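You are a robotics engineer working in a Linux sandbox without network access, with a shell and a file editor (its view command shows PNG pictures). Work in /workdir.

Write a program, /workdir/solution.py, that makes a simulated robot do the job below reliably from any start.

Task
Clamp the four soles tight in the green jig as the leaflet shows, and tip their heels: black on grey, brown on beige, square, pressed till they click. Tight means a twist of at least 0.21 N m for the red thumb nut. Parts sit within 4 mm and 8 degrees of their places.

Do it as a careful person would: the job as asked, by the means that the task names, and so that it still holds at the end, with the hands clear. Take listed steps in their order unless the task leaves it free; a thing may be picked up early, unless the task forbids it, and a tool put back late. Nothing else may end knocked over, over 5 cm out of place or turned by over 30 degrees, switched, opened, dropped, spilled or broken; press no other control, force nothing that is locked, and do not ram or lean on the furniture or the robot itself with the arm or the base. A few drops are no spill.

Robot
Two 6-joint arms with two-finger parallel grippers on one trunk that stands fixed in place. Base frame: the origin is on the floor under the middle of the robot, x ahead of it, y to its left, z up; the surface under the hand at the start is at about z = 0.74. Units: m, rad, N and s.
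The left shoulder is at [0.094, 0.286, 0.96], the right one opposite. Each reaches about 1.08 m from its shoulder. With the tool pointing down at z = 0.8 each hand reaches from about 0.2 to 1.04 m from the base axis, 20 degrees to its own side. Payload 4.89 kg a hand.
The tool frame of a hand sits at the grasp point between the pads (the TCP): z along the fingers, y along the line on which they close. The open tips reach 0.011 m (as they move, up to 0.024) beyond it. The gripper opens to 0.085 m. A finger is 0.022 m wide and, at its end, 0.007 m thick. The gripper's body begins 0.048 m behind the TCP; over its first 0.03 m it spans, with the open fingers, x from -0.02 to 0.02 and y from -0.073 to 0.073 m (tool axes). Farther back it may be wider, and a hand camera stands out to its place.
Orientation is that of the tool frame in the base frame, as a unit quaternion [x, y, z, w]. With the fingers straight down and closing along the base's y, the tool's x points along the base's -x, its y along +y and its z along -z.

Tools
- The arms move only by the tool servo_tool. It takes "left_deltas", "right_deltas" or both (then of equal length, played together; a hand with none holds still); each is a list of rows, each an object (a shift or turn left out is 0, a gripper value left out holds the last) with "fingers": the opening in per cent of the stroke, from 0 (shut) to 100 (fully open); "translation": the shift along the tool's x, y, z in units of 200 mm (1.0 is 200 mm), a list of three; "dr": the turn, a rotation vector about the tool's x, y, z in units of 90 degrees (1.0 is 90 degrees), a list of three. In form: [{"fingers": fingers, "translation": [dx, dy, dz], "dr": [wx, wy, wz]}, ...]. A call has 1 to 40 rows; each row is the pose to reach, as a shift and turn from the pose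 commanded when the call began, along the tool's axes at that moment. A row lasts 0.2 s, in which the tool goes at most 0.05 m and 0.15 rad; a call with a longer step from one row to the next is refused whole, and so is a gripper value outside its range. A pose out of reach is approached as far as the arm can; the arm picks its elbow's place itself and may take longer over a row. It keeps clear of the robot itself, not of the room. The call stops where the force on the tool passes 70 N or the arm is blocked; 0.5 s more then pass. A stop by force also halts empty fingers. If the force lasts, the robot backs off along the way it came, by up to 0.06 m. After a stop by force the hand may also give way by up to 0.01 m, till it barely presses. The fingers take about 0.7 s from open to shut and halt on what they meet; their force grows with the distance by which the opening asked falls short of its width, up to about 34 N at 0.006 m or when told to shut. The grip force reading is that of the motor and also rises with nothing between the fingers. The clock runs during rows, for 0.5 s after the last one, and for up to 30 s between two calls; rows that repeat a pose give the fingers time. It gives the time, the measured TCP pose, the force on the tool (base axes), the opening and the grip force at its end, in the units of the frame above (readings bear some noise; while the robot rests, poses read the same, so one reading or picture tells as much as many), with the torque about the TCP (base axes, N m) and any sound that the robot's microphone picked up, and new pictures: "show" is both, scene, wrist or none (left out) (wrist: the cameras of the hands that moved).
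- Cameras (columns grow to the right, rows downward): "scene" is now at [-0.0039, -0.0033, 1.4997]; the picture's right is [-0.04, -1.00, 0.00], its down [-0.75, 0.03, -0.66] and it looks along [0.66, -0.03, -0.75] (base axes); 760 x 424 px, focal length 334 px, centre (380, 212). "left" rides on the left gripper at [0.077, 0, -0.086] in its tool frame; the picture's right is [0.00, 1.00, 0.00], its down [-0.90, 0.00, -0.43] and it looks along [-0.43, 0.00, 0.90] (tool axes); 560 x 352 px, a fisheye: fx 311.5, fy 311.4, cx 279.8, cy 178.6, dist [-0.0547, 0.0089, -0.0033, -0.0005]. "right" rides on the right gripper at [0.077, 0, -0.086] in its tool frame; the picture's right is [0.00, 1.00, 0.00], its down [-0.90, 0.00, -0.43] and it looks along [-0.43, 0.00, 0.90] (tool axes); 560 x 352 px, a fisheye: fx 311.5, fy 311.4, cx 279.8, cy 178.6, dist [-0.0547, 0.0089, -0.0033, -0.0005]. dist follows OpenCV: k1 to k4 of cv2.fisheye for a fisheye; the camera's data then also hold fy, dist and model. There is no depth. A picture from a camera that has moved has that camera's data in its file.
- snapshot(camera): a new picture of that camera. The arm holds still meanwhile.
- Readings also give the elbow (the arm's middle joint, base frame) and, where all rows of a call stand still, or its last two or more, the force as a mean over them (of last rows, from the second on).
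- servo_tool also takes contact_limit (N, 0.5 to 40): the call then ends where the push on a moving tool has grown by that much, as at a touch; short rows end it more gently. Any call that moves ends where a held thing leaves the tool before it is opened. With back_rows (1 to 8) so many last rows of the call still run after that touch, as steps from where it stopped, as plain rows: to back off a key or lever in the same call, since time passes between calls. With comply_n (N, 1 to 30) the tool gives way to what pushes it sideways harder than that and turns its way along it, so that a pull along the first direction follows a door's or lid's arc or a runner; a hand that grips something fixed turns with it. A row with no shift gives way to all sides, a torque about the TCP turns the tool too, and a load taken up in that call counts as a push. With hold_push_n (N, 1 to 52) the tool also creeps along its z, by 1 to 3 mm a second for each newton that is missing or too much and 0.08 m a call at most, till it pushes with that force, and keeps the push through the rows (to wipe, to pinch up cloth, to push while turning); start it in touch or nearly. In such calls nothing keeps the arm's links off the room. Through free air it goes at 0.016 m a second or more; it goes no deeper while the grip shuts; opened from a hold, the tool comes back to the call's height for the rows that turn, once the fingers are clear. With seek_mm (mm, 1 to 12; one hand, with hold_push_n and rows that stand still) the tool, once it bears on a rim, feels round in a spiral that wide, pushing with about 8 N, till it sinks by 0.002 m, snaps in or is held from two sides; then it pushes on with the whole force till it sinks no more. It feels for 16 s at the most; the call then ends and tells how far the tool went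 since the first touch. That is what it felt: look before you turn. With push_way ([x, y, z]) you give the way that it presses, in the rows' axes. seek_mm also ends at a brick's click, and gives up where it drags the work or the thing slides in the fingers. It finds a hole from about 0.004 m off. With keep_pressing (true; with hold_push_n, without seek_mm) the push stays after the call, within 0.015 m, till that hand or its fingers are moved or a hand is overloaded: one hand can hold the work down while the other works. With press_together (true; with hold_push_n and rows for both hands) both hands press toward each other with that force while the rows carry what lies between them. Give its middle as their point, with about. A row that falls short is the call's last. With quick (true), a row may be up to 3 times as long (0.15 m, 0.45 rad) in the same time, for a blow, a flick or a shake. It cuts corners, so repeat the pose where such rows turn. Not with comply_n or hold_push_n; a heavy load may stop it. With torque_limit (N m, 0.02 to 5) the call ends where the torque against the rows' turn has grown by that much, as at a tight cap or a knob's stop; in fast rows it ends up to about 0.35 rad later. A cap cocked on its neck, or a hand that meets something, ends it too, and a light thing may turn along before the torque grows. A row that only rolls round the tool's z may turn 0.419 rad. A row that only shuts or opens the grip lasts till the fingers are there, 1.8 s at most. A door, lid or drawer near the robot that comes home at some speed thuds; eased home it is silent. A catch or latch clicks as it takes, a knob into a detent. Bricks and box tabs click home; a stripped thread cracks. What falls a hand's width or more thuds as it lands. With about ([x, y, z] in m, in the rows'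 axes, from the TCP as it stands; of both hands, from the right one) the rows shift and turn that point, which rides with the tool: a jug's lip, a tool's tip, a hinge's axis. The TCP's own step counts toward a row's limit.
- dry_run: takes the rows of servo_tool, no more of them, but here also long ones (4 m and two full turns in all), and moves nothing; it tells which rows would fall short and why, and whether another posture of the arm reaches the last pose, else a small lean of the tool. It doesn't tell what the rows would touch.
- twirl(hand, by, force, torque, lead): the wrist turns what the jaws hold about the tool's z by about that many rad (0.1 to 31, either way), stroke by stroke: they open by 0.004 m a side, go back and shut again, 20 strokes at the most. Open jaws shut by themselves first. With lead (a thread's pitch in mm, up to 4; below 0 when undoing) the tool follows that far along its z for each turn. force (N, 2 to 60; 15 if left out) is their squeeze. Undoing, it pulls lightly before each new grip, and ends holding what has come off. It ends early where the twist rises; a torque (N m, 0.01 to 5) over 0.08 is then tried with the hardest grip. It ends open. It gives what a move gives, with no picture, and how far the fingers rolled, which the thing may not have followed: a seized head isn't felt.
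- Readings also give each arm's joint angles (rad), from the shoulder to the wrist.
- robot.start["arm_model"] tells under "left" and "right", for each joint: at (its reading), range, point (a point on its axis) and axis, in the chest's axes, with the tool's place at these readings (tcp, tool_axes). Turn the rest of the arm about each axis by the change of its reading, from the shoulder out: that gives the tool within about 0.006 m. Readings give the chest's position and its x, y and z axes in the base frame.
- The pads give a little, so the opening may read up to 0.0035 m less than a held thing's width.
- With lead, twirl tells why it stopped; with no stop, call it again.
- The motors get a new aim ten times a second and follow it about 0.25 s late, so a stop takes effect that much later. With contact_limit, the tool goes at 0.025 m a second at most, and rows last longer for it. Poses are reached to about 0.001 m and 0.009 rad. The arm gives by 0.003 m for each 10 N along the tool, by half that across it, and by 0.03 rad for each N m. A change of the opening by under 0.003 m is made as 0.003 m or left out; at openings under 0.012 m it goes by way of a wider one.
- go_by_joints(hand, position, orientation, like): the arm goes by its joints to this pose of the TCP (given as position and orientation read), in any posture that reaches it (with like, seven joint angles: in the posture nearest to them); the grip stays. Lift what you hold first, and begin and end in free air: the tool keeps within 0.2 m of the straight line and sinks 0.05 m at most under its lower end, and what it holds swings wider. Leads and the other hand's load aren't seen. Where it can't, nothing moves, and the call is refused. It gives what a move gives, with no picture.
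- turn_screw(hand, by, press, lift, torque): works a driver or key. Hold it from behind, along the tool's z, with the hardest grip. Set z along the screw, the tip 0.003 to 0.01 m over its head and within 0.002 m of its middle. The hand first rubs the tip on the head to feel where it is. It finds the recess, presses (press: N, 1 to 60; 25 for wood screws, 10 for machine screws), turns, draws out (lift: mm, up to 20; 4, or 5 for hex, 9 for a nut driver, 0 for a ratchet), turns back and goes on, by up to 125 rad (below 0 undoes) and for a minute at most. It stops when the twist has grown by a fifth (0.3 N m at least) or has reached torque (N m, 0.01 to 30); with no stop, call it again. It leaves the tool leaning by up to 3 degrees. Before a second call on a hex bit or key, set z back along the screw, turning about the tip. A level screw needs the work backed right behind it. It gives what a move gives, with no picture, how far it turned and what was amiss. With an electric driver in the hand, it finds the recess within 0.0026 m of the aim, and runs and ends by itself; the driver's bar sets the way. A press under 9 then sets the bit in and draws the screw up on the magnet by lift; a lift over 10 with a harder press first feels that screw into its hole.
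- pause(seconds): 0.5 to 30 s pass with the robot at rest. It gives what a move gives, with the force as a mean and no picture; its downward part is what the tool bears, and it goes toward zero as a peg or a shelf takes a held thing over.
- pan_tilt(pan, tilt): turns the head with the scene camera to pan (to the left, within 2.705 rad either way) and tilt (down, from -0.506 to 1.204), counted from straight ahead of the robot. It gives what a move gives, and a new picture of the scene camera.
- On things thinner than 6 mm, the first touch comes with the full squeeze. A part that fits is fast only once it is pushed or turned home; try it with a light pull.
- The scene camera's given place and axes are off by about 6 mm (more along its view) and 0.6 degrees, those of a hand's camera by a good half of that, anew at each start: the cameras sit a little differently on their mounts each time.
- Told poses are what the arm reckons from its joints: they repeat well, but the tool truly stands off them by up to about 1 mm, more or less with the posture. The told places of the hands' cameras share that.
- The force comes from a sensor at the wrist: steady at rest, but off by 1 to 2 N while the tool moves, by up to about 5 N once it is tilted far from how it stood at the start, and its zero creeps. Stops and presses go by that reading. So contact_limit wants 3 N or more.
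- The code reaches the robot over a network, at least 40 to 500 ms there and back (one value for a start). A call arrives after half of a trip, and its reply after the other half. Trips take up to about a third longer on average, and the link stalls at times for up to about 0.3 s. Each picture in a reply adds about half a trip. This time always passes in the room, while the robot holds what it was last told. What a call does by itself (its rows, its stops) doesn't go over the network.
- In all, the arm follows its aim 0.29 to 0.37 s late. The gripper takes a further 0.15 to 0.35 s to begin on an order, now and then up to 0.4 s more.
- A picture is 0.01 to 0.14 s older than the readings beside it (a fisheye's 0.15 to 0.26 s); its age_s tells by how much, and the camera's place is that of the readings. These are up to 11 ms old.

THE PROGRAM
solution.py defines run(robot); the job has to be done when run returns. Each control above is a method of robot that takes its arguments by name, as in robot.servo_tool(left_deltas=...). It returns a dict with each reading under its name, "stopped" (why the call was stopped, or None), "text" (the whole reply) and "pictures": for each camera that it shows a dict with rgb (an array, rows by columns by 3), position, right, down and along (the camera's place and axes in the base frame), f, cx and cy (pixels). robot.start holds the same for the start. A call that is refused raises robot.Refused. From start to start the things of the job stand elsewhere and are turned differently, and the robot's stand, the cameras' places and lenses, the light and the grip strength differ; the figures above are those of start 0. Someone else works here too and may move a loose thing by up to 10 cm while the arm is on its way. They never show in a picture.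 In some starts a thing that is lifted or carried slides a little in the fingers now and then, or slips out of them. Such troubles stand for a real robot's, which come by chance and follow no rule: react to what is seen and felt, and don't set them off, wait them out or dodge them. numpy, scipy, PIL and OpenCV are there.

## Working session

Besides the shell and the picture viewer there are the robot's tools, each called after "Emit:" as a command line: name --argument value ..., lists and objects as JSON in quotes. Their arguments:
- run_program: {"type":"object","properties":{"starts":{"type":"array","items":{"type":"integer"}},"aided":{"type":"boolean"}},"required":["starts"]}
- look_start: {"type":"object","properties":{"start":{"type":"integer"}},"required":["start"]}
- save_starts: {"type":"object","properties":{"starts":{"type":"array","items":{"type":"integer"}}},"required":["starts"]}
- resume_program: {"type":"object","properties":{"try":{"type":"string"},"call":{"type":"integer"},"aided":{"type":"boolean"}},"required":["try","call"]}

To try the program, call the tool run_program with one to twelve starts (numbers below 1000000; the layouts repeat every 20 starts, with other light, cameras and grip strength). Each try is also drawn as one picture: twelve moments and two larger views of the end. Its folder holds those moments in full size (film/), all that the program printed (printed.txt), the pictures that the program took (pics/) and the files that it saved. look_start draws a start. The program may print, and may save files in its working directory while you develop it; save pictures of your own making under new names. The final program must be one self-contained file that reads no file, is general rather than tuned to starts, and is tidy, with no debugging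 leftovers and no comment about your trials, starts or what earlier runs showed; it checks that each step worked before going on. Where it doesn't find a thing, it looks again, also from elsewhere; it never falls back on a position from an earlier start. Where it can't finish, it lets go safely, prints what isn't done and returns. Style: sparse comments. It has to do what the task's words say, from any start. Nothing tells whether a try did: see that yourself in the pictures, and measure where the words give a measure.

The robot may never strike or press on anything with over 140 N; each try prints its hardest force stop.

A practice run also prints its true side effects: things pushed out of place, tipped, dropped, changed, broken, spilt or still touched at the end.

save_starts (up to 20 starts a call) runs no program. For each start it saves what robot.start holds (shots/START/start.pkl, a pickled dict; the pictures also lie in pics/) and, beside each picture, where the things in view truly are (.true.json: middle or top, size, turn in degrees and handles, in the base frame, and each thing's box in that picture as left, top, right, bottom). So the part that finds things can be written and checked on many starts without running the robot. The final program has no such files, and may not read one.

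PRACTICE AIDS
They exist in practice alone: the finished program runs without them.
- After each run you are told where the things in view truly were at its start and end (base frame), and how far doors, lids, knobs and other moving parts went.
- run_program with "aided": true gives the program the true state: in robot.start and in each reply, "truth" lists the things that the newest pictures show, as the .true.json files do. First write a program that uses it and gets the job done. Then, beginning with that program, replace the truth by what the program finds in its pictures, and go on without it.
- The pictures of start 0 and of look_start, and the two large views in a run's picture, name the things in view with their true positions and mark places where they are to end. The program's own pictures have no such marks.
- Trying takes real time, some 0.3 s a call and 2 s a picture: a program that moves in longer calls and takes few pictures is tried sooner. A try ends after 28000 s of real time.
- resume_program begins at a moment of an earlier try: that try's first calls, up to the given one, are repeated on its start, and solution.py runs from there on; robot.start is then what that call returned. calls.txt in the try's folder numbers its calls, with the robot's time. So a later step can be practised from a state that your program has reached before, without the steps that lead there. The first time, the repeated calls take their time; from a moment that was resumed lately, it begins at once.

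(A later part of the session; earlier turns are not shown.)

```bash
cd /workdir && cat src/b_view.py src/c_fit.py src/c_search.py
```

```text
# ---------------------------------------------------------------- cameras

# Mean and spread of log(red / green), log(blue / green) and log brightness, the last against the table's.
COLOURS = {
    "table": ((-0.27, 0.19, 0.0), (0.13, 0.1, 1.1)),
    "jig": ((-0.35, -0.10, -0.15), (0.17, 0.09, 0.9)),
    "white": ((0.0, -0.02, 0.65), (0.1, 0.09, 0.45)),
    "yellow": ((0.16, -1.1, 0.25), (0.17, 0.55, 0.5)),
    "tan": ((0.16, -0.32, 0.05), (0.1, 0.11, 0.55)),
    "beige": ((0.22, -0.36, 0.05), (0.1, 0.13, 0.7)),
    "grey": ((0.02, 0.12, -0.3), (0.09, 0.07, 0.5)),
    "steel": ((0.0, 0.0, 0.3), (0.09, 0.08, 0.6)),
    "black": ((0.01, 0.05, -0.85), (0.12, 0.1, 0.7)),
    "brown": ((0.45, -0.27, -0.5), (0.18, 0.18, 0.7)),
    "red": ((1.1, -0.1, -0.5), (0.5, 0.25, 0.9)),
    "hole": ((0.0, 0.05, -1.5), (0.3, 0.3, 1.2)),
}


def likeness(tones, colour):
    mean, spread = np.array(COLOURS[colour], np.float32)
    return 1 / (1 + (((tones - mean) / spread) ** 2).sum(-1) ** 3)


def tones_of(rgb):
    """The picture's log colours, freed of the cast and exposure that the table and jig show."""
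    red, green, blue = np.moveaxis(np.log(cv2.GaussianBlur(rgb, (0, 0), 0.8) + 4), -1, 0)
    tones = np.stack([red - green, blue - green, (red + green + blue) / 3], -1)
    off = np.vstack([tones[::4, ::4].reshape(-1, 3) - COLOURS[name][0] for name in ("table", "jig")])
    cast = np.zeros(3)
    for width in (0.14, 0.1, 0.07):
        near = np.linalg.norm((off - cast)[:, :2], axis=1) < width
        cast = np.median(off[near], 0) if near.any() else cast
    return (tones - cast).astype(np.float32)


def picture_axes(picture):
    u, _, vt = np.linalg.svd(np.array([picture["right"], picture["down"], picture["along"]], float).T)
    return u @ vt


class Lens:
    """Where a hand's camera sits: a shift from the grasp point and a small turn, in the camera's axes."""

    def __init__(self, picture, grasp_point):
        self.told = np.r_[(picture["position"] - np.array(grasp_point)) @ picture_axes(picture), 0, 0, 0]
        self.mount = self.told.copy()


class View:
    def __init__(self, picture, lens=None, tool=None, opening=0.0):
        self.rgb = picture["rgb"].astype(np.float32)
        self.tones = tones_of(self.rgb)
        self.focus = np.array([picture["f"], picture.get("fy", picture["f"])])
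        self.centre = np.array([picture["cx"], picture["cy"]])
        self.bend = picture.get("dist")
        self.told = rigid(picture_axes(picture), picture["position"] if lens is None else tool[:3, 3])
        self.lens, self.tool, self.opening = lens, tool, opening
        self.place()
        self.mask_hand()

    def place(self):
        mount = np.zeros(6) if self.lens is None else self.lens.mount
        self.pose = self.told @ rigid(turned(mount[3:]), mount[:3])
        self.eye = self.pose[:3, 3]

    def mask_hand(self):
        """Marks the pixels that the hand leaves open."""
        hidden = np.zeros(self.rgb.shape[:2], np.uint8)
        for solid in finger_solids(self.opening) if self.lens else ():
            cv2.fillConvexPoly(hidden, cv2.convexHull(self.project(apply(self.tool, skin(solid, 0.02))).astype(np.int32)), 1)
        self.open = 1 - cv2.dilate(hidden, np.ones((9, 9))).astype(np.float32)

    def bent(self, angle):
        return np.polyval([*self.bend[::-1], 1], angle * angle)

    def project(self, points):
        local = (np.asarray(points, float) - self.eye) @ self.pose[:3, :3]
        if self.bend is None:
            scale = 1 / np.maximum(local[..., 2], 1e-6)
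        else:
            across = np.hypot(local[..., 0], local[..., 1]) + 1e-12
            angle = np.minimum(np.arctan2(across, local[..., 2]), 1.4)
            scale = angle * self.bent(angle) / across
        return self.centre + self.focus * local[..., :2] * scale[..., None]

    def ray(self, pixels):
        flat = (np.asarray(pixels, float) - self.centre) / self.focus
        depth = np.ones(flat.shape[:-1] + (1,))
        if self.bend is not None:
            angle = across = np.linalg.norm(flat, axis=-1, keepdims=True) + 1e-12
            for _ in range(6):
                angle = np.minimum(across / self.bent(angle), 1.4)
            depth = across / np.tan(angle)
        rays = np.concatenate([flat, depth], -1) @ self.pose[:3, :3].T
        return rays / np.linalg.norm(rays, axis=-1, keepdims=True)

    def on_level(self, pixels, height):
        rays = self.ray(pixels)
        return self.eye + rays * ((height - self.eye[2]) / np.minimum(rays[..., 2:], -1e-3))

    def shows(self, points):
        return self.sample(self.open, self.project(points)[None])[0]

    def sample(self, layer, pixels):
        pixels = np.clip(pixels, -9, 9999).astype(np.float32)
        return cv2.remap(layer, pixels[..., 0], pixels[..., 1], cv2.INTER_LINEAR)


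# ---------------------------------------------------------------- fitting shapes to pictures

def outline(view, pose, solid):
    """Points along the outline of a convex solid, in its own frame, with their pixels and outward normals."""
    rays = apply(pose, solid) - view.eye
    toward = rays.mean(0) / np.linalg.norm(rays.mean(0))
    flat = rays @ np.linalg.svd(toward[None])[2][1:].T / np.maximum(rays @ toward, 1e-4)[:, None]
    corners = solid[cv2.convexHull(flat.astype(np.float32) * 1000, returnPoints=False)[:, 0]]
    corners = np.vstack([corners, corners[:1]])
    run = np.r_[0, np.linalg.norm(np.diff(view.project(apply(pose, corners)), axis=0), axis=1).cumsum()]
    count = int(np.clip(run[-1] / 2.5, 12, 150))
    at = (np.arange(count) + 0.5) / count * run[-1]
    points, ahead = (np.stack([np.interp(at + step, run, axis) for axis in corners.T], 1) for step in (0, 0.05))
    pixels = view.project(apply(pose, points))
    normals = (view.project(apply(pose, ahead)) - pixels)[:, ::-1] * [1, -1]
    normals /= np.linalg.norm(normals, axis=1, keepdims=True) + 1e-12
    return points, pixels, normals * np.sign(((pixels - pixels.mean(0)) * normals).sum())


class Edges:
    """Where a view shows the rim of a solid's colour, within reach (pixels) of its outline."""

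    def __init__(self, view, pose, solid, colour, reach):
        points, pixels, normals = outline(view, pose, solid)
        steps = np.arange(-reach - 2, reach + 2.1, 0.5)
        lines = pixels[:, None] + steps[:, None] * normals[:, None]
        seen = view.sample(view.open, lines).min(1) > 0.9
        along = normals[:, None, ::-1] * [1, -1]
        rgb = sum(view.sample(view.rgb, lines + shift * along) for shift in (-1, 0, 1)) / 3
        alike = likeness(view.sample(view.tones, lines), colour)
        slope = np.linalg.norm(rgb[:, 5:-3] - rgb[:, 3:-5], axis=-1)
        rim = alike[:, :-8] - alike[:, 8:]
        best = (slope * (rim + 0.1 * alike[:, :-8])).argmax(1)
        rows = np.arange(len(best))
        near = np.abs(np.arange(slope.shape[1]) - best[:, None]) <= 3
        weight = near * np.maximum(slope - 0.6 * slope[rows, best, None], 0) + 1e-9
        found = seen & (rim[rows, best] > 0.25)
        self.view, self.tried = view, seen.sum()
        self.points, self.normals = points[found], normals[found]
        self.offsets = ((pixels * normals).sum(1) + weight @ steps[4:-4] / weight.sum(1))[found]

    def misses(self, pose):
        return (self.view.project(apply(pose, self.points)) * self.normals).sum(1) - self.offsets


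def nudged(pose, change):
    return pose @ rigid(turned(change[3:]), change[:3])


def solve(misses, leeway, scale):
    """The change, held within about the leeway, that makes the misses least; far misses count little."""
    change = np.zeros(len(leeway))
    for _ in range(5):
        now = misses(change * leeway)
        slopes = np.stack([(misses((change + 1e-3 * unit) * leeway) - now) / 1e-3 if free else 0 * now
                           for unit, free in zip(np.eye(len(leeway)), leeway)], 1)
        weighted = slopes.T / (1 + (now / scale) ** 2)
        change -= np.linalg.solve(weighted @ slopes + np.eye(len(leeway)), weighted @ now + change)
    return change * leeway


def fit(views, pose, parts, leeway, reaches=(6, 3, 2)):
    """Moves the pose till the parts' outlines lie on the pictures' edges; also gives the share that do."""
    for reach in reaches:
        edges = [[Edges(view, pose, solid, colour, reach) for view in views] for solid, colour in parts]
        found = [(index, edge) for index, part in enumerate(edges) for edge in part if len(edge.points)]
        if not found:
            return pose, 0.0

        def misses(change):
            moved, swell = nudged(pose, change[:6]), change[6:]
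            return np.concatenate([edge.misses(moved) + swell[index] for index, edge in found])

        pose = nudged(pose, solve(misses, np.r_[leeway, [0.2] * len(parts)], reach / 4)[:6])
    return pose, np.mean([support(part, pose) for part in edges])


def support(edges, pose):
    good = sum((1 / (1 + edge.misses(pose) ** 4)).sum() for edge in edges)
    return good / max(sum(edge.tried for edge in edges), 10)


def calibrate(views, jig):
    """Finds the camera's seat on the hand and the jig's pose together, from the marks on the jig."""
    lens = views[0].lens
    leeway = np.array([0.003, 0.003, 0.003, 0.005, 0.005, 0.005, 0.01, 0.01, 0, 0, 0, 0.03])
    for reach in (20, 12, 6, 3, 2):
        edges = [Edges(view, jig, solid, colour, reach) for view in views for solid, colour in JIG_MARKS]
        mount = lens.mount

        def misses(change):
            lens.mount = mount + change[:6]
            for view in views:
                view.place()
            return np.concatenate([edge.misses(nudged(jig, change[6:])) for edge in edges])

        change = solve(misses, leeway, reach / 4)
        misses(change)
        jig = nudged(jig, change[6:])
    for view in views:
        view.mask_hand()
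    return jig, support(edges, jig)


# ---------------------------------------------------------------- searching

class Plan:
    """Views laid over each other as a map of the table between two corners."""

    def __init__(self, views, low, high, cell):
        self.views, self.low, self.cell, self.laid = views, np.array(low[:2]), cell, {}
        self.xs, self.ys = (np.arange(low[axis], high[axis], cell) for axis in (0, 1))

    def grid(self, height):
        return np.stack(np.broadcast_arrays(self.xs[:, None], self.ys, height), -1)

    def lay(self, height):
        """For each view, its tones at this height and how much they count."""
        if height not in self.laid:
            grid = self.grid(height)
            self.laid = {height: []}
            for view in self.views:
                pixels = view.project(grid)
                weight = view.sample(view.open, pixels) / ((grid - view.eye) ** 2).sum(-1) ** 2
                self.laid[height].append((view.sample(view.tones, pixels), weight.astype(np.float32)))
        return self.laid[height]

    def layer(self, colour, height):
        laid = self.lay(height)
        return sum(likeness(tones, colour) * weight for tones, weight in laid) / (sum(weight for _, weight in laid) + 1e-3)

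    def bare(self, height):
        """Where some view shows table or jig through this height, and where any view reaches."""
        laid = self.lay(height)
        bare = [(likeness(tones, "table") + likeness(tones, "jig") > 0.5) & (weight > 1) for tones, weight in laid]
        return np.any(bare, 0), np.any([weight > 1 for _, weight in laid], 0)

    def extent(self, mask, frame):
        """The corners of the rectangle, square to the frame, round the mask's largest patch."""
        mask = cv2.morphologyEx(mask.astype(np.uint8), cv2.MORPH_OPEN, np.ones((5, 5)))
        patches = cv2.connectedComponents(cv2.dilate(mask, np.ones((11, 11))))[1] * mask
        points = apply(inverse(frame), self.grid(0)[patches == np.bincount(patches.ravel())[1:].argmax() + 1])
        return np.float32(apply(frame, box(*np.percentile(points, [0.1, 99.9], 0).T[:2], [0]))[[0, 1, 3, 2], :2])

    def strips(self, mask, top):
        """The mask as solids of this height."""
        steps = np.argwhere(np.diff(mask, axis=1, prepend=False, append=False)).reshape(-1, 4)
        return [box(self.low[0] + self.cell * (row + np.array([-0.5, 0.5])),
                    self.low[1] + self.cell * (np.array([first, last]) - 0.5), [top]) for row, first, _, last in steps]

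    def stencil(self, corners, yaw):
        """Weighs what lies inside the outline against a band round it."""
        if len(np.unique(corners[:, 2])) > 1 or len(corners) == 4:
            corners = corners[cv2.convexHull(corners[:, :2].astype(np.float32), returnPoints=False)[:, 0]]
        corners = apply(placed([0, 0, 0], yaw), corners)[:, 1::-1] / self.cell
        half = int(np.abs(corners).max()) + 5
        inside = np.zeros((2 * half + 1,) * 2, np.float32)
        cv2.fillPoly(inside, [np.rint((corners + half) * 16).astype(np.int32)], 1, shift=4)
        band = cv2.dilate(inside, np.ones((7, 7))) - inside
        return inside / inside.sum() - 0.7 * band / band.sum()

    def matches(self, marks, yaws, levels, least, allowed=None):
        """Poses at which the marks show, best first."""
        best = np.zeros((len(self.xs), len(self.ys)), np.float32)
        how = np.zeros(best.shape + (2,))
        for level in levels:
            layers = [self.layer(colour, level + corners[:, 2].max()) for corners, colour in marks]
            for yaw in yaws:
                score = np.min([cv2.filter2D(layer, -1, self.stencil(corners, yaw), borderType=cv2.BORDER_CONSTANT)
                                for layer, (corners, _) in zip(layers, marks)], 0)
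                how[score > best + 1e-3] = level, yaw
                best = np.maximum(best, score)
        peaks = np.argwhere((best == cv2.dilate(best, np.ones((11, 11)))) & (best > least))
        found = [(placed([self.xs[i], self.ys[j], how[i, j, 0]], how[i, j, 1]), best[i, j]) for i, j in peaks]
        found = [(pose, score) for pose, score in found if allowed is None or allowed(pose)]
        return sorted(found, key=lambda match: -match[1])[:12]


def middles(thing, pose):
    return apply(pose, [solid.mean(0) for solid, _ in thing.parts_at(pose)])


def locate(views, thing, pose):
    """The best fit of the thing near this pose, in the closest views that show it, with its support."""
    targets = middles(thing, pose)
    views = [view for view in views if view.shows(targets).max() > 0.5]
    views = sorted(views, key=lambda view: np.linalg.norm(view.eye - targets.mean(0)))[:6]
    best = pose, thing.leeway, 0.0
    for guess, leeway in thing.guesses(pose):
        found, share = fit(views, guess, thing.parts_at(guess), leeway)
        if share > best[2] + 0.02:
            best = found, leeway, share
        if share > 0.8:
            break
    return fit(views, best[0], thing.parts_at(best[0]), best[1], (2, 2))
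```

```bash
cd /workdir && cat src/d_arm.py src/e_terrain.py src/f_bench.py
```

```text
# ---------------------------------------------------------------- arms

class Arm:
    def __init__(self, robot, side):
        self.robot, self.side = robot, side
        self.outward = 1 if side == "left" else -1
        self.model = {key: np.array(value, float) for key, value in robot.start["arm_model"][side].items()}
        self.chest = rigid(np.array(robot.start["chest axes"]).T, robot.start["chest position"])
        self.lens = Lens(robot.start["pictures"][side], robot.start[side + "_position"])
        self.take(robot.start)
        self.aim = self.pose
        self.sight = self.jig = self.load = self.hold = self.origin = None
        self.parked = False

    def take(self, reply):
        self.reply = reply
        turn = Rotation.from_quat(reply[self.side + "_orientation"]).as_matrix()
        self.pose = rigid(turn, reply[self.side + "_position"])
        self.joints = np.array(reply[self.side + "_joint angles"], float)
        self.opening = reply[self.side + "_gripper_width"]
        self.force = np.array(reply[self.side + "_contact_force"], float)
        self.torque = np.array(reply[self.side + "_wrist_torque"], float)
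        self.stopped = reply["stopped"] or ""

    def forward(self, joints):
        pose, axes, points = self.chest, [], []
        for axis, point, angle in zip(self.model["axis"], self.model["point"], joints - self.model["at"]):
            axes.append(pose[:3, :3] @ axis)
            points.append(apply(pose, point))
            turn = turned(axis * angle)
            pose = pose @ rigid(turn, point - turn @ point)
        return pose @ rigid(self.model["tool_axes"].T, self.model["tcp"]), np.array(axes), np.array(points)

    def posture(self, goal):
        """Joint angles for this tool pose, well within their ranges, or None."""
        joints = self.model["at"].copy()
        joints[6] = joints[0] + self.outward * tool_angles(goal)[0]
        for _ in range(30):
            pose, axes, points = self.forward(joints)
            error = np.r_[goal[:3, 3] - pose[:3, 3], turn_of(goal @ inverse(pose))]
            if np.abs(error).max() < 1e-3:
                joints[6] = wrapped(joints[6])
                low, high = self.model["range"].T
                free = (low < high) * 0.04
                easy = joints[3] > 0.35 and abs(joints[5] - math.pi / 2) < 1.25 and points[4:6, 2].min() > TABLE + 0.1
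                return joints if easy and (joints >= low + free).all() and (joints <= high - free).all() else None
            jacobian = np.hstack([np.cross(axes, pose[:3, 3] - points), axes]).T
            step = jacobian.T @ np.linalg.solve(jacobian @ jacobian.T + 1e-4 * np.eye(6), error)
            joints += step / max(1, np.abs(step).max() / 0.4)
        return None

    def coordinates(self, pose, joints=None):
        """Place and angles of a tool pose, its yaw counted as the wrist has to turn."""
        joints = self.posture(pose) if joints is None else joints
        if joints is None:
            raise Trouble("a place is out of reach")
        angles = tool_angles(pose)
        wrist = self.outward * (joints[6] - joints[0])
        angles[0] = wrist + wrapped(angles[0] - wrist)
        return np.r_[pose[:3, 3], angles]

    def here(self):
        return self.coordinates(self.aim, self.joints)

    def servo(self, rows, **options):
        try:
            self.take(self.robot.servo_tool(**{self.side + "_deltas": rows}, **options))
        except self.robot.Refused as refusal:
            raise Trouble(f"a move was refused: {refusal}")
        if self.stopped:
            self.aim = self.pose

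    def follow(self, corners, step=0.04, opening=None, rest=2, show=None, **options):
        """Goes through these coordinates in straight legs, resting at each; tells whether it got there unstopped."""
        poses, last = [], self.here()
        for corner in corners:
            change = np.abs(corner - last)
            if change.max() > 1e-6 or corner is corners[-1]:
                count = max(1, math.ceil(max(np.linalg.norm(change[:3]) / step, change[3:].sum() / 0.14)))
                poses += [tool_pose(row[:3], *row[3:]) for row in np.linspace(last, corner, count + 1)[1:]]
                poses += poses[-1:] * rest
                last = corner
        while poses:
            batch, poses = poses[:40], poses[40:]
            rows = []
            for pose in batch:
                change = inverse(self.aim) @ pose
                rows.append({"translation": (change[:3, 3] / 0.2).tolist(),
                             "dr": (turn_of(change) / (math.pi / 2)).tolist()})
                if opening is not None:
                    rows[-1]["fingers"] = 100 * opening / FULL_OPENING
            self.aim = batch[-1]
            self.servo(rows, **options, **({"show": show} if show and not poses else {}))
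            if self.stopped:
                return False
        if np.abs(self.pose - self.aim)[:3, 3].max() > 0.003:
            self.aim = self.pose
        return True

    def shift(self, by, **options):
        return self.follow([self.here() + np.r_[by, 0, 0, 0]], **options)

    def lower(self, height, touch, step):
        """Feels its way down to this height; tells by how much a touch kept it above."""
        drop = self.pose[2, 3] - height
        if drop > 0:
            self.shift(-drop * UP, step=max(step, drop / 36), contact_limit=touch)
        return self.pose[2, 3] - height

    def push(self, force, rows, **options):
        """Presses straight down with this force."""
        self.servo([{}] * rows, hold_push_n=force, push_way=(-UP @ self.pose[:3, :3]).tolist(), **options)
        self.aim = self.pose

    def twirl(self, by, torque):
        try:
            self.take(self.robot.twirl(hand=self.side, by=by, force=15, torque=torque, lead=math.copysign(PITCH, by)))
        except self.robot.Refused as refusal:
            raise Trouble(f"a turn was refused: {refusal}")
        self.aim = self.pose

    def settle(self, goal, within=0.0005):
        """Takes out what the tool stands off the goal in free air."""
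        for _ in range(3):
            off = goal[:3, 3] - self.pose[:3, 3]
            twist = turn_of(goal @ inverse(self.pose))
            if np.abs(off).max() < within and np.abs(twist).max() < 10 * within:
                break
            aim = rigid(turned(twist) @ self.aim[:3, :3], self.aim[:3, 3] + off)
            self.follow([self.coordinates(aim, self.joints)], rest=1)

    def grip(self, opening):
        aim = self.aim
        for _ in range(3):
            self.servo([{"fingers": 100 * opening / FULL_OPENING}])
            if not self.stopped:
                break
        self.aim = aim

    def picture(self):
        if self.side not in self.reply.get("pictures", {}):
            self.servo([{}], show="wrist")
        self.sight = View(self.reply["pictures"][self.side], self.lens, self.pose, self.opening)
        return self.sight

    def sees(self, tool, points):
        """Whether the camera would show all these points with the tool at that pose."""
        return self.sight.shows(apply(self.sight.tool @ inverse(tool), points)).min() > 0.5

    def eye(self, tool):
        return apply(tool @ inverse(self.sight.tool), self.sight.eye)


# ---------------------------------------------------------------- room to move

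class Terrain:
    """Heights of all that stands on the table."""
    CELL = 0.001
    CORNER = np.array([0.1, -0.95])
    SIZE = np.array([1250, 1900])

    def __init__(self, solids):
        heights = np.full(self.SIZE, TABLE, np.float32)
        for solid in sorted(solids, key=lambda points: points[:, 2].max()):
            outline = cv2.convexHull(np.ascontiguousarray(self.cells(solid)[:, ::-1]))
            cv2.fillConvexPoly(heights, outline, float(solid[:, 2].max()))
        self.grown = {0: heights}

    def cells(self, points):
        return np.rint((points[..., :2] - self.CORNER) / self.CELL).astype(np.int32)

    def heights(self, points, margin=0):
        """The top of everything within margin (mm) of each point."""
        if margin not in self.grown:
            disc = cv2.getStructuringElement(cv2.MORPH_ELLIPSE, (2 * margin + 1,) * 2)
            self.grown[margin] = cv2.dilate(self.grown[0], disc)
        cells = np.clip(self.cells(points), 0, self.SIZE - 1)
        return self.grown[margin][cells[..., 0], cells[..., 1]]

    def headroom(self, points, margin=0):
        return float((points[..., 2] - self.heights(points, margin)).min())

    def clearance(self, points):
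        """The widest margin (mm) with which the points are free; below 0, how deep they dip in."""
        for margin in (9, 6, 4, 3, 2, 1, 0):
            room = self.headroom(points, margin)
            if room > 0.001:
                return margin
        return 1000 * room - 1

    def level(self, corners, points, gap):
        """The lowest height of the tool at which it passes along these coordinates."""
        level = TABLE
        for first, last in zip(corners, corners[1:]):
            length = apart(first, last) + 0.12 * np.abs(last - first)[3:].sum()
            for row in np.linspace(first, last, math.ceil(length / 0.012) + 1):
                level = max(level, gap - self.headroom(apply(tool_pose([*row[:2], 0], *row[3:]), points), 9))
        return level


def route(arm, goal, terrain, points, gap, lanes=()):
    """Corners of a low and short way to the goal: up, across (straight or along a lane of constant x), down."""
    start, end = arm.here(), arm.coordinates(goal)
    best, lowest = None, math.inf
    for lane in (None, *lanes):
        corners = [start, end] if lane is None else [start, np.r_[lane, start[1:]], np.r_[lane, end[1:]], end]
        level = terrain.level(corners, points, gap)
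        cost = max(level, min(start[2], end[2])) + 0.02 * sum(map(apart, corners, corners[1:]))
        corners = [np.r_[corner[:2], max(corner[2], level), corner[3:]] for corner in corners]
        if cost < lowest and all(arm.posture(tool_pose(row[:3], *row[3:])) is not None for row in corners[1:]):
            best, lowest = corners, cost
    if best is None:
        raise Trouble("there is no free way")
    return best + [end]


# ---------------------------------------------------------------- looking

# Where an arm looks from: ahead of and outward from the jig, height over the table, outward yaw, pitch.
JIG_VIEWS = ((-0.04, 0.03, 0.24, 0.0, -0.3), (-0.04, 0.05, 0.17, 1.5, 0.0), (-0.04, -0.02, 0.17, -1.5, 0.0),
             (0.09, 0.08, 0.17, 0.0, -0.1))
SIDE_VIEWS = ((-0.2, 0.12, 0.24, 0.0, -0.2), (-0.12, 0.34, 0.24, 0.0, -0.2), (0.02, 0.38, 0.24, 0.0, -0.2),
              (0.17, 0.37, 0.26, 0.0, -0.2), (0.15, 0.33, 0.2, -1.3, 0.0))
SEEKING_VIEWS = ((-0.04, 0.17, 0.0, -0.15), (0.0, 0.17, 1.3, -0.15), (0.0, 0.17, -1.3, -0.15))
CLUTTER_HEIGHTS = (0.03, 0.06, 0.09, 0.12)


class Bench:
    """What is known of the table, and the looking that keeps it so."""

    def __init__(self, robot):
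        self.robot = robot
        self.arms = [Arm(robot, "left"), Arm(robot, "right")]
        kinds = itertools.product(("grey", "beige"), ("left", "right"))
        self.soles = [Sole(hand, colour, slot) for (colour, hand), slot in zip(kinds, SLOTS)]
        self.bar, self.nuts = Bar(), [Nut(stud) for stud in STUDS]
        self.tips = [Tip(colour) for colour in ("black", "black", "brown", "brown")]
        self.parts = self.soles + [self.bar] + self.nuts + self.tips
        self.leaflet, self.other_leaflet = Leaflet("leaflet", (0, 0.25)), Leaflet("other leaflet", (0.55, 2))
        self.things = [self.leaflet, self.other_leaflet, Holder("tip holder")] + self.parts
        self.jig = self.table = None
        self.clutter, self.mistaken, self.rounds = [], [], 0

    def terrain(self, *without):
        solids = list(self.clutter)
        if self.jig is not None:
            wall = self.table[:, 0].max() - 0.005
            solids += [apply(self.jig, solid) for solid in JIG_SOLIDS] + [box((wall, 2), (-2, 2), (TABLE, 1.5))]
        return Terrain(solids + [solid for thing in self.things if thing not in without for solid in thing.standing()])

    def on_table(self, place, margin):
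        return cv2.pointPolygonTest(self.table, (float(place[0]), float(place[1])), True) > margin

    def park(self, arm):
        if not arm.parked:
            self.travel(arm, tool_pose([0.42, 0.6 * arm.outward, 1.0]), FULL_OPENING)
            arm.parked = True

    def go(self, arm, goal, opening=FULL_OPENING, **options):
        """Brings the empty hand to the goal, the other one out of its way first."""
        self.park(self.arms[arm is self.arms[0]])
        arm.parked = False
        self.travel(arm, goal, opening, **options)

    def travel(self, arm, goal, opening, **options):
        points = np.vstack([hand_points(opening), hand_points(min(round(arm.opening, 3), FULL_OPENING))])
        corners = route(arm, goal, self.terrain(), points, 0.015, self.lanes())
        change = abs(opening - arm.opening) > 0.003
        if change and corners[0][2] > arm.pose[2, 3] + 0.002:
            arm.follow(corners[:1], rest=0)
        if not arm.follow(corners, opening=opening if change else None, **options):
            raise Trouble(f"the {arm.side} arm was stopped on its way")

    def lanes(self):
        return () if self.jig is None else self.jig[0, 3] + np.array([0.04, -0.13, -0.17])

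    def look_from(self, arm, goal):
        self.go(arm, goal, show="wrist")
        return arm.picture()

    def find_jig(self):
        """Takes the jig and the table's outline roughly from the head camera; what stands behind the jig counts as tall."""
        self.clutter = [box((0, 2), (-2, 2), (TABLE, TABLE + CLUTTER_HEIGHTS[-1]))]
        for arm in self.arms:
            self.park(arm)
        for pan, nod in ((0.0, 0.8), (0.3, 0.7), (-0.3, 0.7)):
            view = View(self.robot.pan_tilt(pan=pan, tilt=nod)["pictures"]["scene"])
            plan = Plan([view], (0.15, -0.95), (1.35, 1.15), 0.004)
            for jig, _ in plan.matches([(PLATE, "jig")], np.radians(np.arange(-20, 21, 2)), [JIG_TOP], 0.4)[:1]:
                self.jig = jig
                self.table = plan.extent(plan.layer("table", TABLE) + plan.layer("jig", TABLE) > 0.5, jig)
                self.clutter += [apply(jig, solid * [1, 5, 1] + [0.14, 0, 0]) for solid in Leaflet.solids]
                self.search(self.other_leaflet, plan)
                return
        raise Trouble("the jig is not to be seen")

    def tour(self, arm, stops):
        views, terrain = [], self.terrain()
        aside = 0.03 * (self.rounds > 0) * np.array([math.cos(2.4 * self.rounds), math.sin(2.4 * self.rounds)])
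        for x, y, height, yaw, pitch in stops:
            place = np.r_[self.jig[:2, 3] + aside + [x, y * arm.outward], TABLE + height]
            for inward in np.arange(0, 0.25, 0.02):
                pose = tool_pose(place + inward * ([0.2, 0.42 * arm.outward, place[2]] - place) / 0.7, yaw * arm.outward, pitch)
                if terrain.headroom(apply(pose, hand_points(FULL_OPENING)), 9) > 0 and arm.posture(pose) is not None:
                    views.append(self.look_from(arm, pose))
                    break
        return views

    def survey(self):
        """Looks the whole table over with both hands and seeks all that isn't where it was."""
        if self.jig is None:
            self.find_jig()
        views = []
        for arm in self.arms:
            seen = self.tour(arm, JIG_VIEWS)
            if arm.jig is None:
                jig, share = calibrate(seen, self.jig)
                if share < 0.5:
                    self.rounds += 1
                    raise Trouble("the marks on the jig are unclear")
                self.jig = arm.jig = jig
            views += seen + self.tour(arm, SIDE_VIEWS)
        both = self.arms[0].jig + self.arms[1].jig
        self.jig = placed(both[:3, 3] / 2, heading(both))
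        low, high = self.table.min(0), np.minimum(self.table.max(0), [2, self.jig[1, 3] + 0.7])
        plans = {cell: Plan(views, low - 0.04, high + 0.04, cell) for cell in (0.002, 0.004)}
        loose = [thing for thing in self.things if not thing.fast and thing is not self.other_leaflet]
        for thing in loose:
            if thing.pose is not None and locate(views, thing, thing.pose)[1] < 0.7 * thing.support:
                thing.pose = None
        for thing in loose:
            if thing.pose is None:
                self.search(thing, plans[thing.cell])
        self.mistaken, self.rounds = [], self.rounds + 1
        if self.leaflet.pose is not None:
            self.map_clutter(plans[0.004])

    def map_clutter(self, plan):
        """Carves out what else stands on the table: nothing does where a view shows the bare top behind."""
        known = self.terrain_of(self.things).heights(plan.grid(TABLE), 14) > TABLE + 0.001
        inside = np.zeros(known.shape, np.uint8)
        cv2.fillConvexPoly(inside, np.rint((self.table - plan.low) / plan.cell)[:, ::-1].astype(np.int32), 1)
        inside = cv2.erode(inside, np.ones((9, 9))) > 0
        self.clutter, blocked = [], inside & plan.bare(TABLE)[1] & ~known
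        for below, height in zip((0, *CLUTTER_HEIGHTS), CLUTTER_HEIGHTS):
            blocked = blocked & ~plan.bare(TABLE + below)[0]
            blocked = cv2.morphologyEx(blocked.astype(np.uint8), cv2.MORPH_OPEN, np.ones((3, 3))) > 0
            self.clutter += plan.strips(blocked, TABLE + height)

    def terrain_of(self, things):
        return Terrain([solid for thing in things for solid in thing.standing()])

    def search(self, thing, plan):
        """Gives the thing the best pose that the plan's views offer and that nothing else takes."""
        thing.pose, best = None, 0
        solid = self.terrain_of(self.things)
        taken = [other.place for other in self.things if other.pose is not None and type(other) is type(thing)]
        taken += [place for name, place in self.mistaken if name == thing.name]
        if isinstance(thing, Tip):
            taken += [apply(sole.pose, RING) for sole in self.soles if sole.pose is not None]

        def allowed(pose):
            buried = isinstance(thing, Small) and solid.heights(pose[:3, 3]) > pose[2, 3] + 0.03
            return self.on_table(pose[:3, 3], -0.01) and not buried and thing.belongs(inverse(self.jig) @ pose)

        for pose, score in plan.matches(thing.marks, thing.yaws, thing.levels, 0.25, allowed):
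            if score + 1.8 < best:
                break
            pose, share = locate(plan.views, thing, pose)
            free = solid.headroom(pose[None, :3, 3]) > -0.006 or not isinstance(thing, Small)
            free &= all(np.linalg.norm(pose[:3, 3] - place) > 0.008 for place in taken)
            if free and share > 0.7 * thing.support and score + 2 * share > best:
                thing.pose, thing.frame, thing.seen, best = pose, self.jig, False, score + 2 * share

    def viewpoints(self, arm, thing, near):
        """Two free tool poses with all the thing's parts in sight from different sides, the first close to near."""
        targets = middles(thing, thing.pose)
        middle, hand = targets.mean(0), hand_points(FULL_OPENING)
        patches = np.vstack([circle(target, 0.016, 6) for target in targets])
        terrain, others = self.terrain(), self.terrain(thing)
        yaw, pitch, _ = tool_angles(near)
        options = []
        for turn, lean, back in itertools.product(np.radians(np.arange(-180, 180, 30)), (0, 0.25, 0.5, -0.25), (0, 0.03, 0.06, 0.1)):
            pose = tool_pose(middle, yaw + turn, lean) @ placed([0, 0, -thing.distance - back])
            if arm.sees(pose, patches):
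                lines = np.linspace(targets + 0.006 * UP, np.tile(arm.eye(pose), (len(targets), 1)), 40)
                hidden = others.headroom(lines[1:].reshape(-1, 3)) < 0
                options.append((0.4 * abs(turn) + abs(lean - pitch) + 0.5 * abs(lean) + 12 * back + 2 * hidden, pose))
        chosen, ways = [], []
        for _, pose in sorted(options, key=lambda option: option[0]):
            way = (arm.eye(pose) - middle) / np.linalg.norm(arm.eye(pose) - middle)
            if (all(way @ other < math.cos(0.3) for other in ways) and terrain.headroom(apply(pose, hand), 9) > 0.008
                    and arm.posture(pose) is not None):
                chosen.append(pose)
                ways.append(way)
                if len(chosen) == 2:
                    break
        return chosen

    def inspect(self, arm, thing, near=None):
        """Measures the thing from close by, ending near the given tool pose; seeks it round about if it is gone."""
        thing.seen = False
        for attempt in range(3):
            toward = (arm.pose if near is None else near) @ placed([0, 0, 0], 0.8 * attempt)
            poses = self.viewpoints(arm, thing, toward)
            if not poses:
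                return
            views = [self.look_from(arm, pose) for pose in (poses if near is None else poses[::-1])]
            pose, share = self.measure(views, thing)
            if share > thing.support:
                thing.seen = np.linalg.norm(pose[:3, 3] - thing.place) < 0.015
                thing.pose, thing.frame = pose, arm.jig
                if thing.seen:
                    return
            elif not thing.fast:
                self.seek(arm, thing)
        if not thing.fast:
            self.mistaken.append((thing.name, thing.place))
            thing.pose = None
        raise Trouble(f"the {thing.name} is not to be made out")

    def measure(self, views, thing):
        pose, share = locate(views, thing, thing.pose)
        if isinstance(thing, Small) and not thing.over_seat(pose):
            standing = self.terrain(thing).heights(pose[:3, 3]) + thing.stem
            if abs(pose[2, 3] - standing) < 0.003:
                pose, share = fit(views, shifted(pose, (standing - pose[2, 3]) * UP), thing.parts, (0.002, 0.002, 0, 0, 0, 0.1), (3, 2))
        return pose, share

    def seek(self, arm, thing):
        """Looks for the thing round the place where it was."""
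        place = thing.place
        x, y = (place - self.jig[:3, 3])[:2] * [1, arm.outward]
        views = self.tour(arm, [(x + ahead, y, *rest) for ahead, *rest in SEEKING_VIEWS])
        self.search(thing, Plan(views, place - 0.3, place + 0.3, thing.cell))
        if thing.pose is None:
            raise Trouble(f"the {thing.name} is gone")
```

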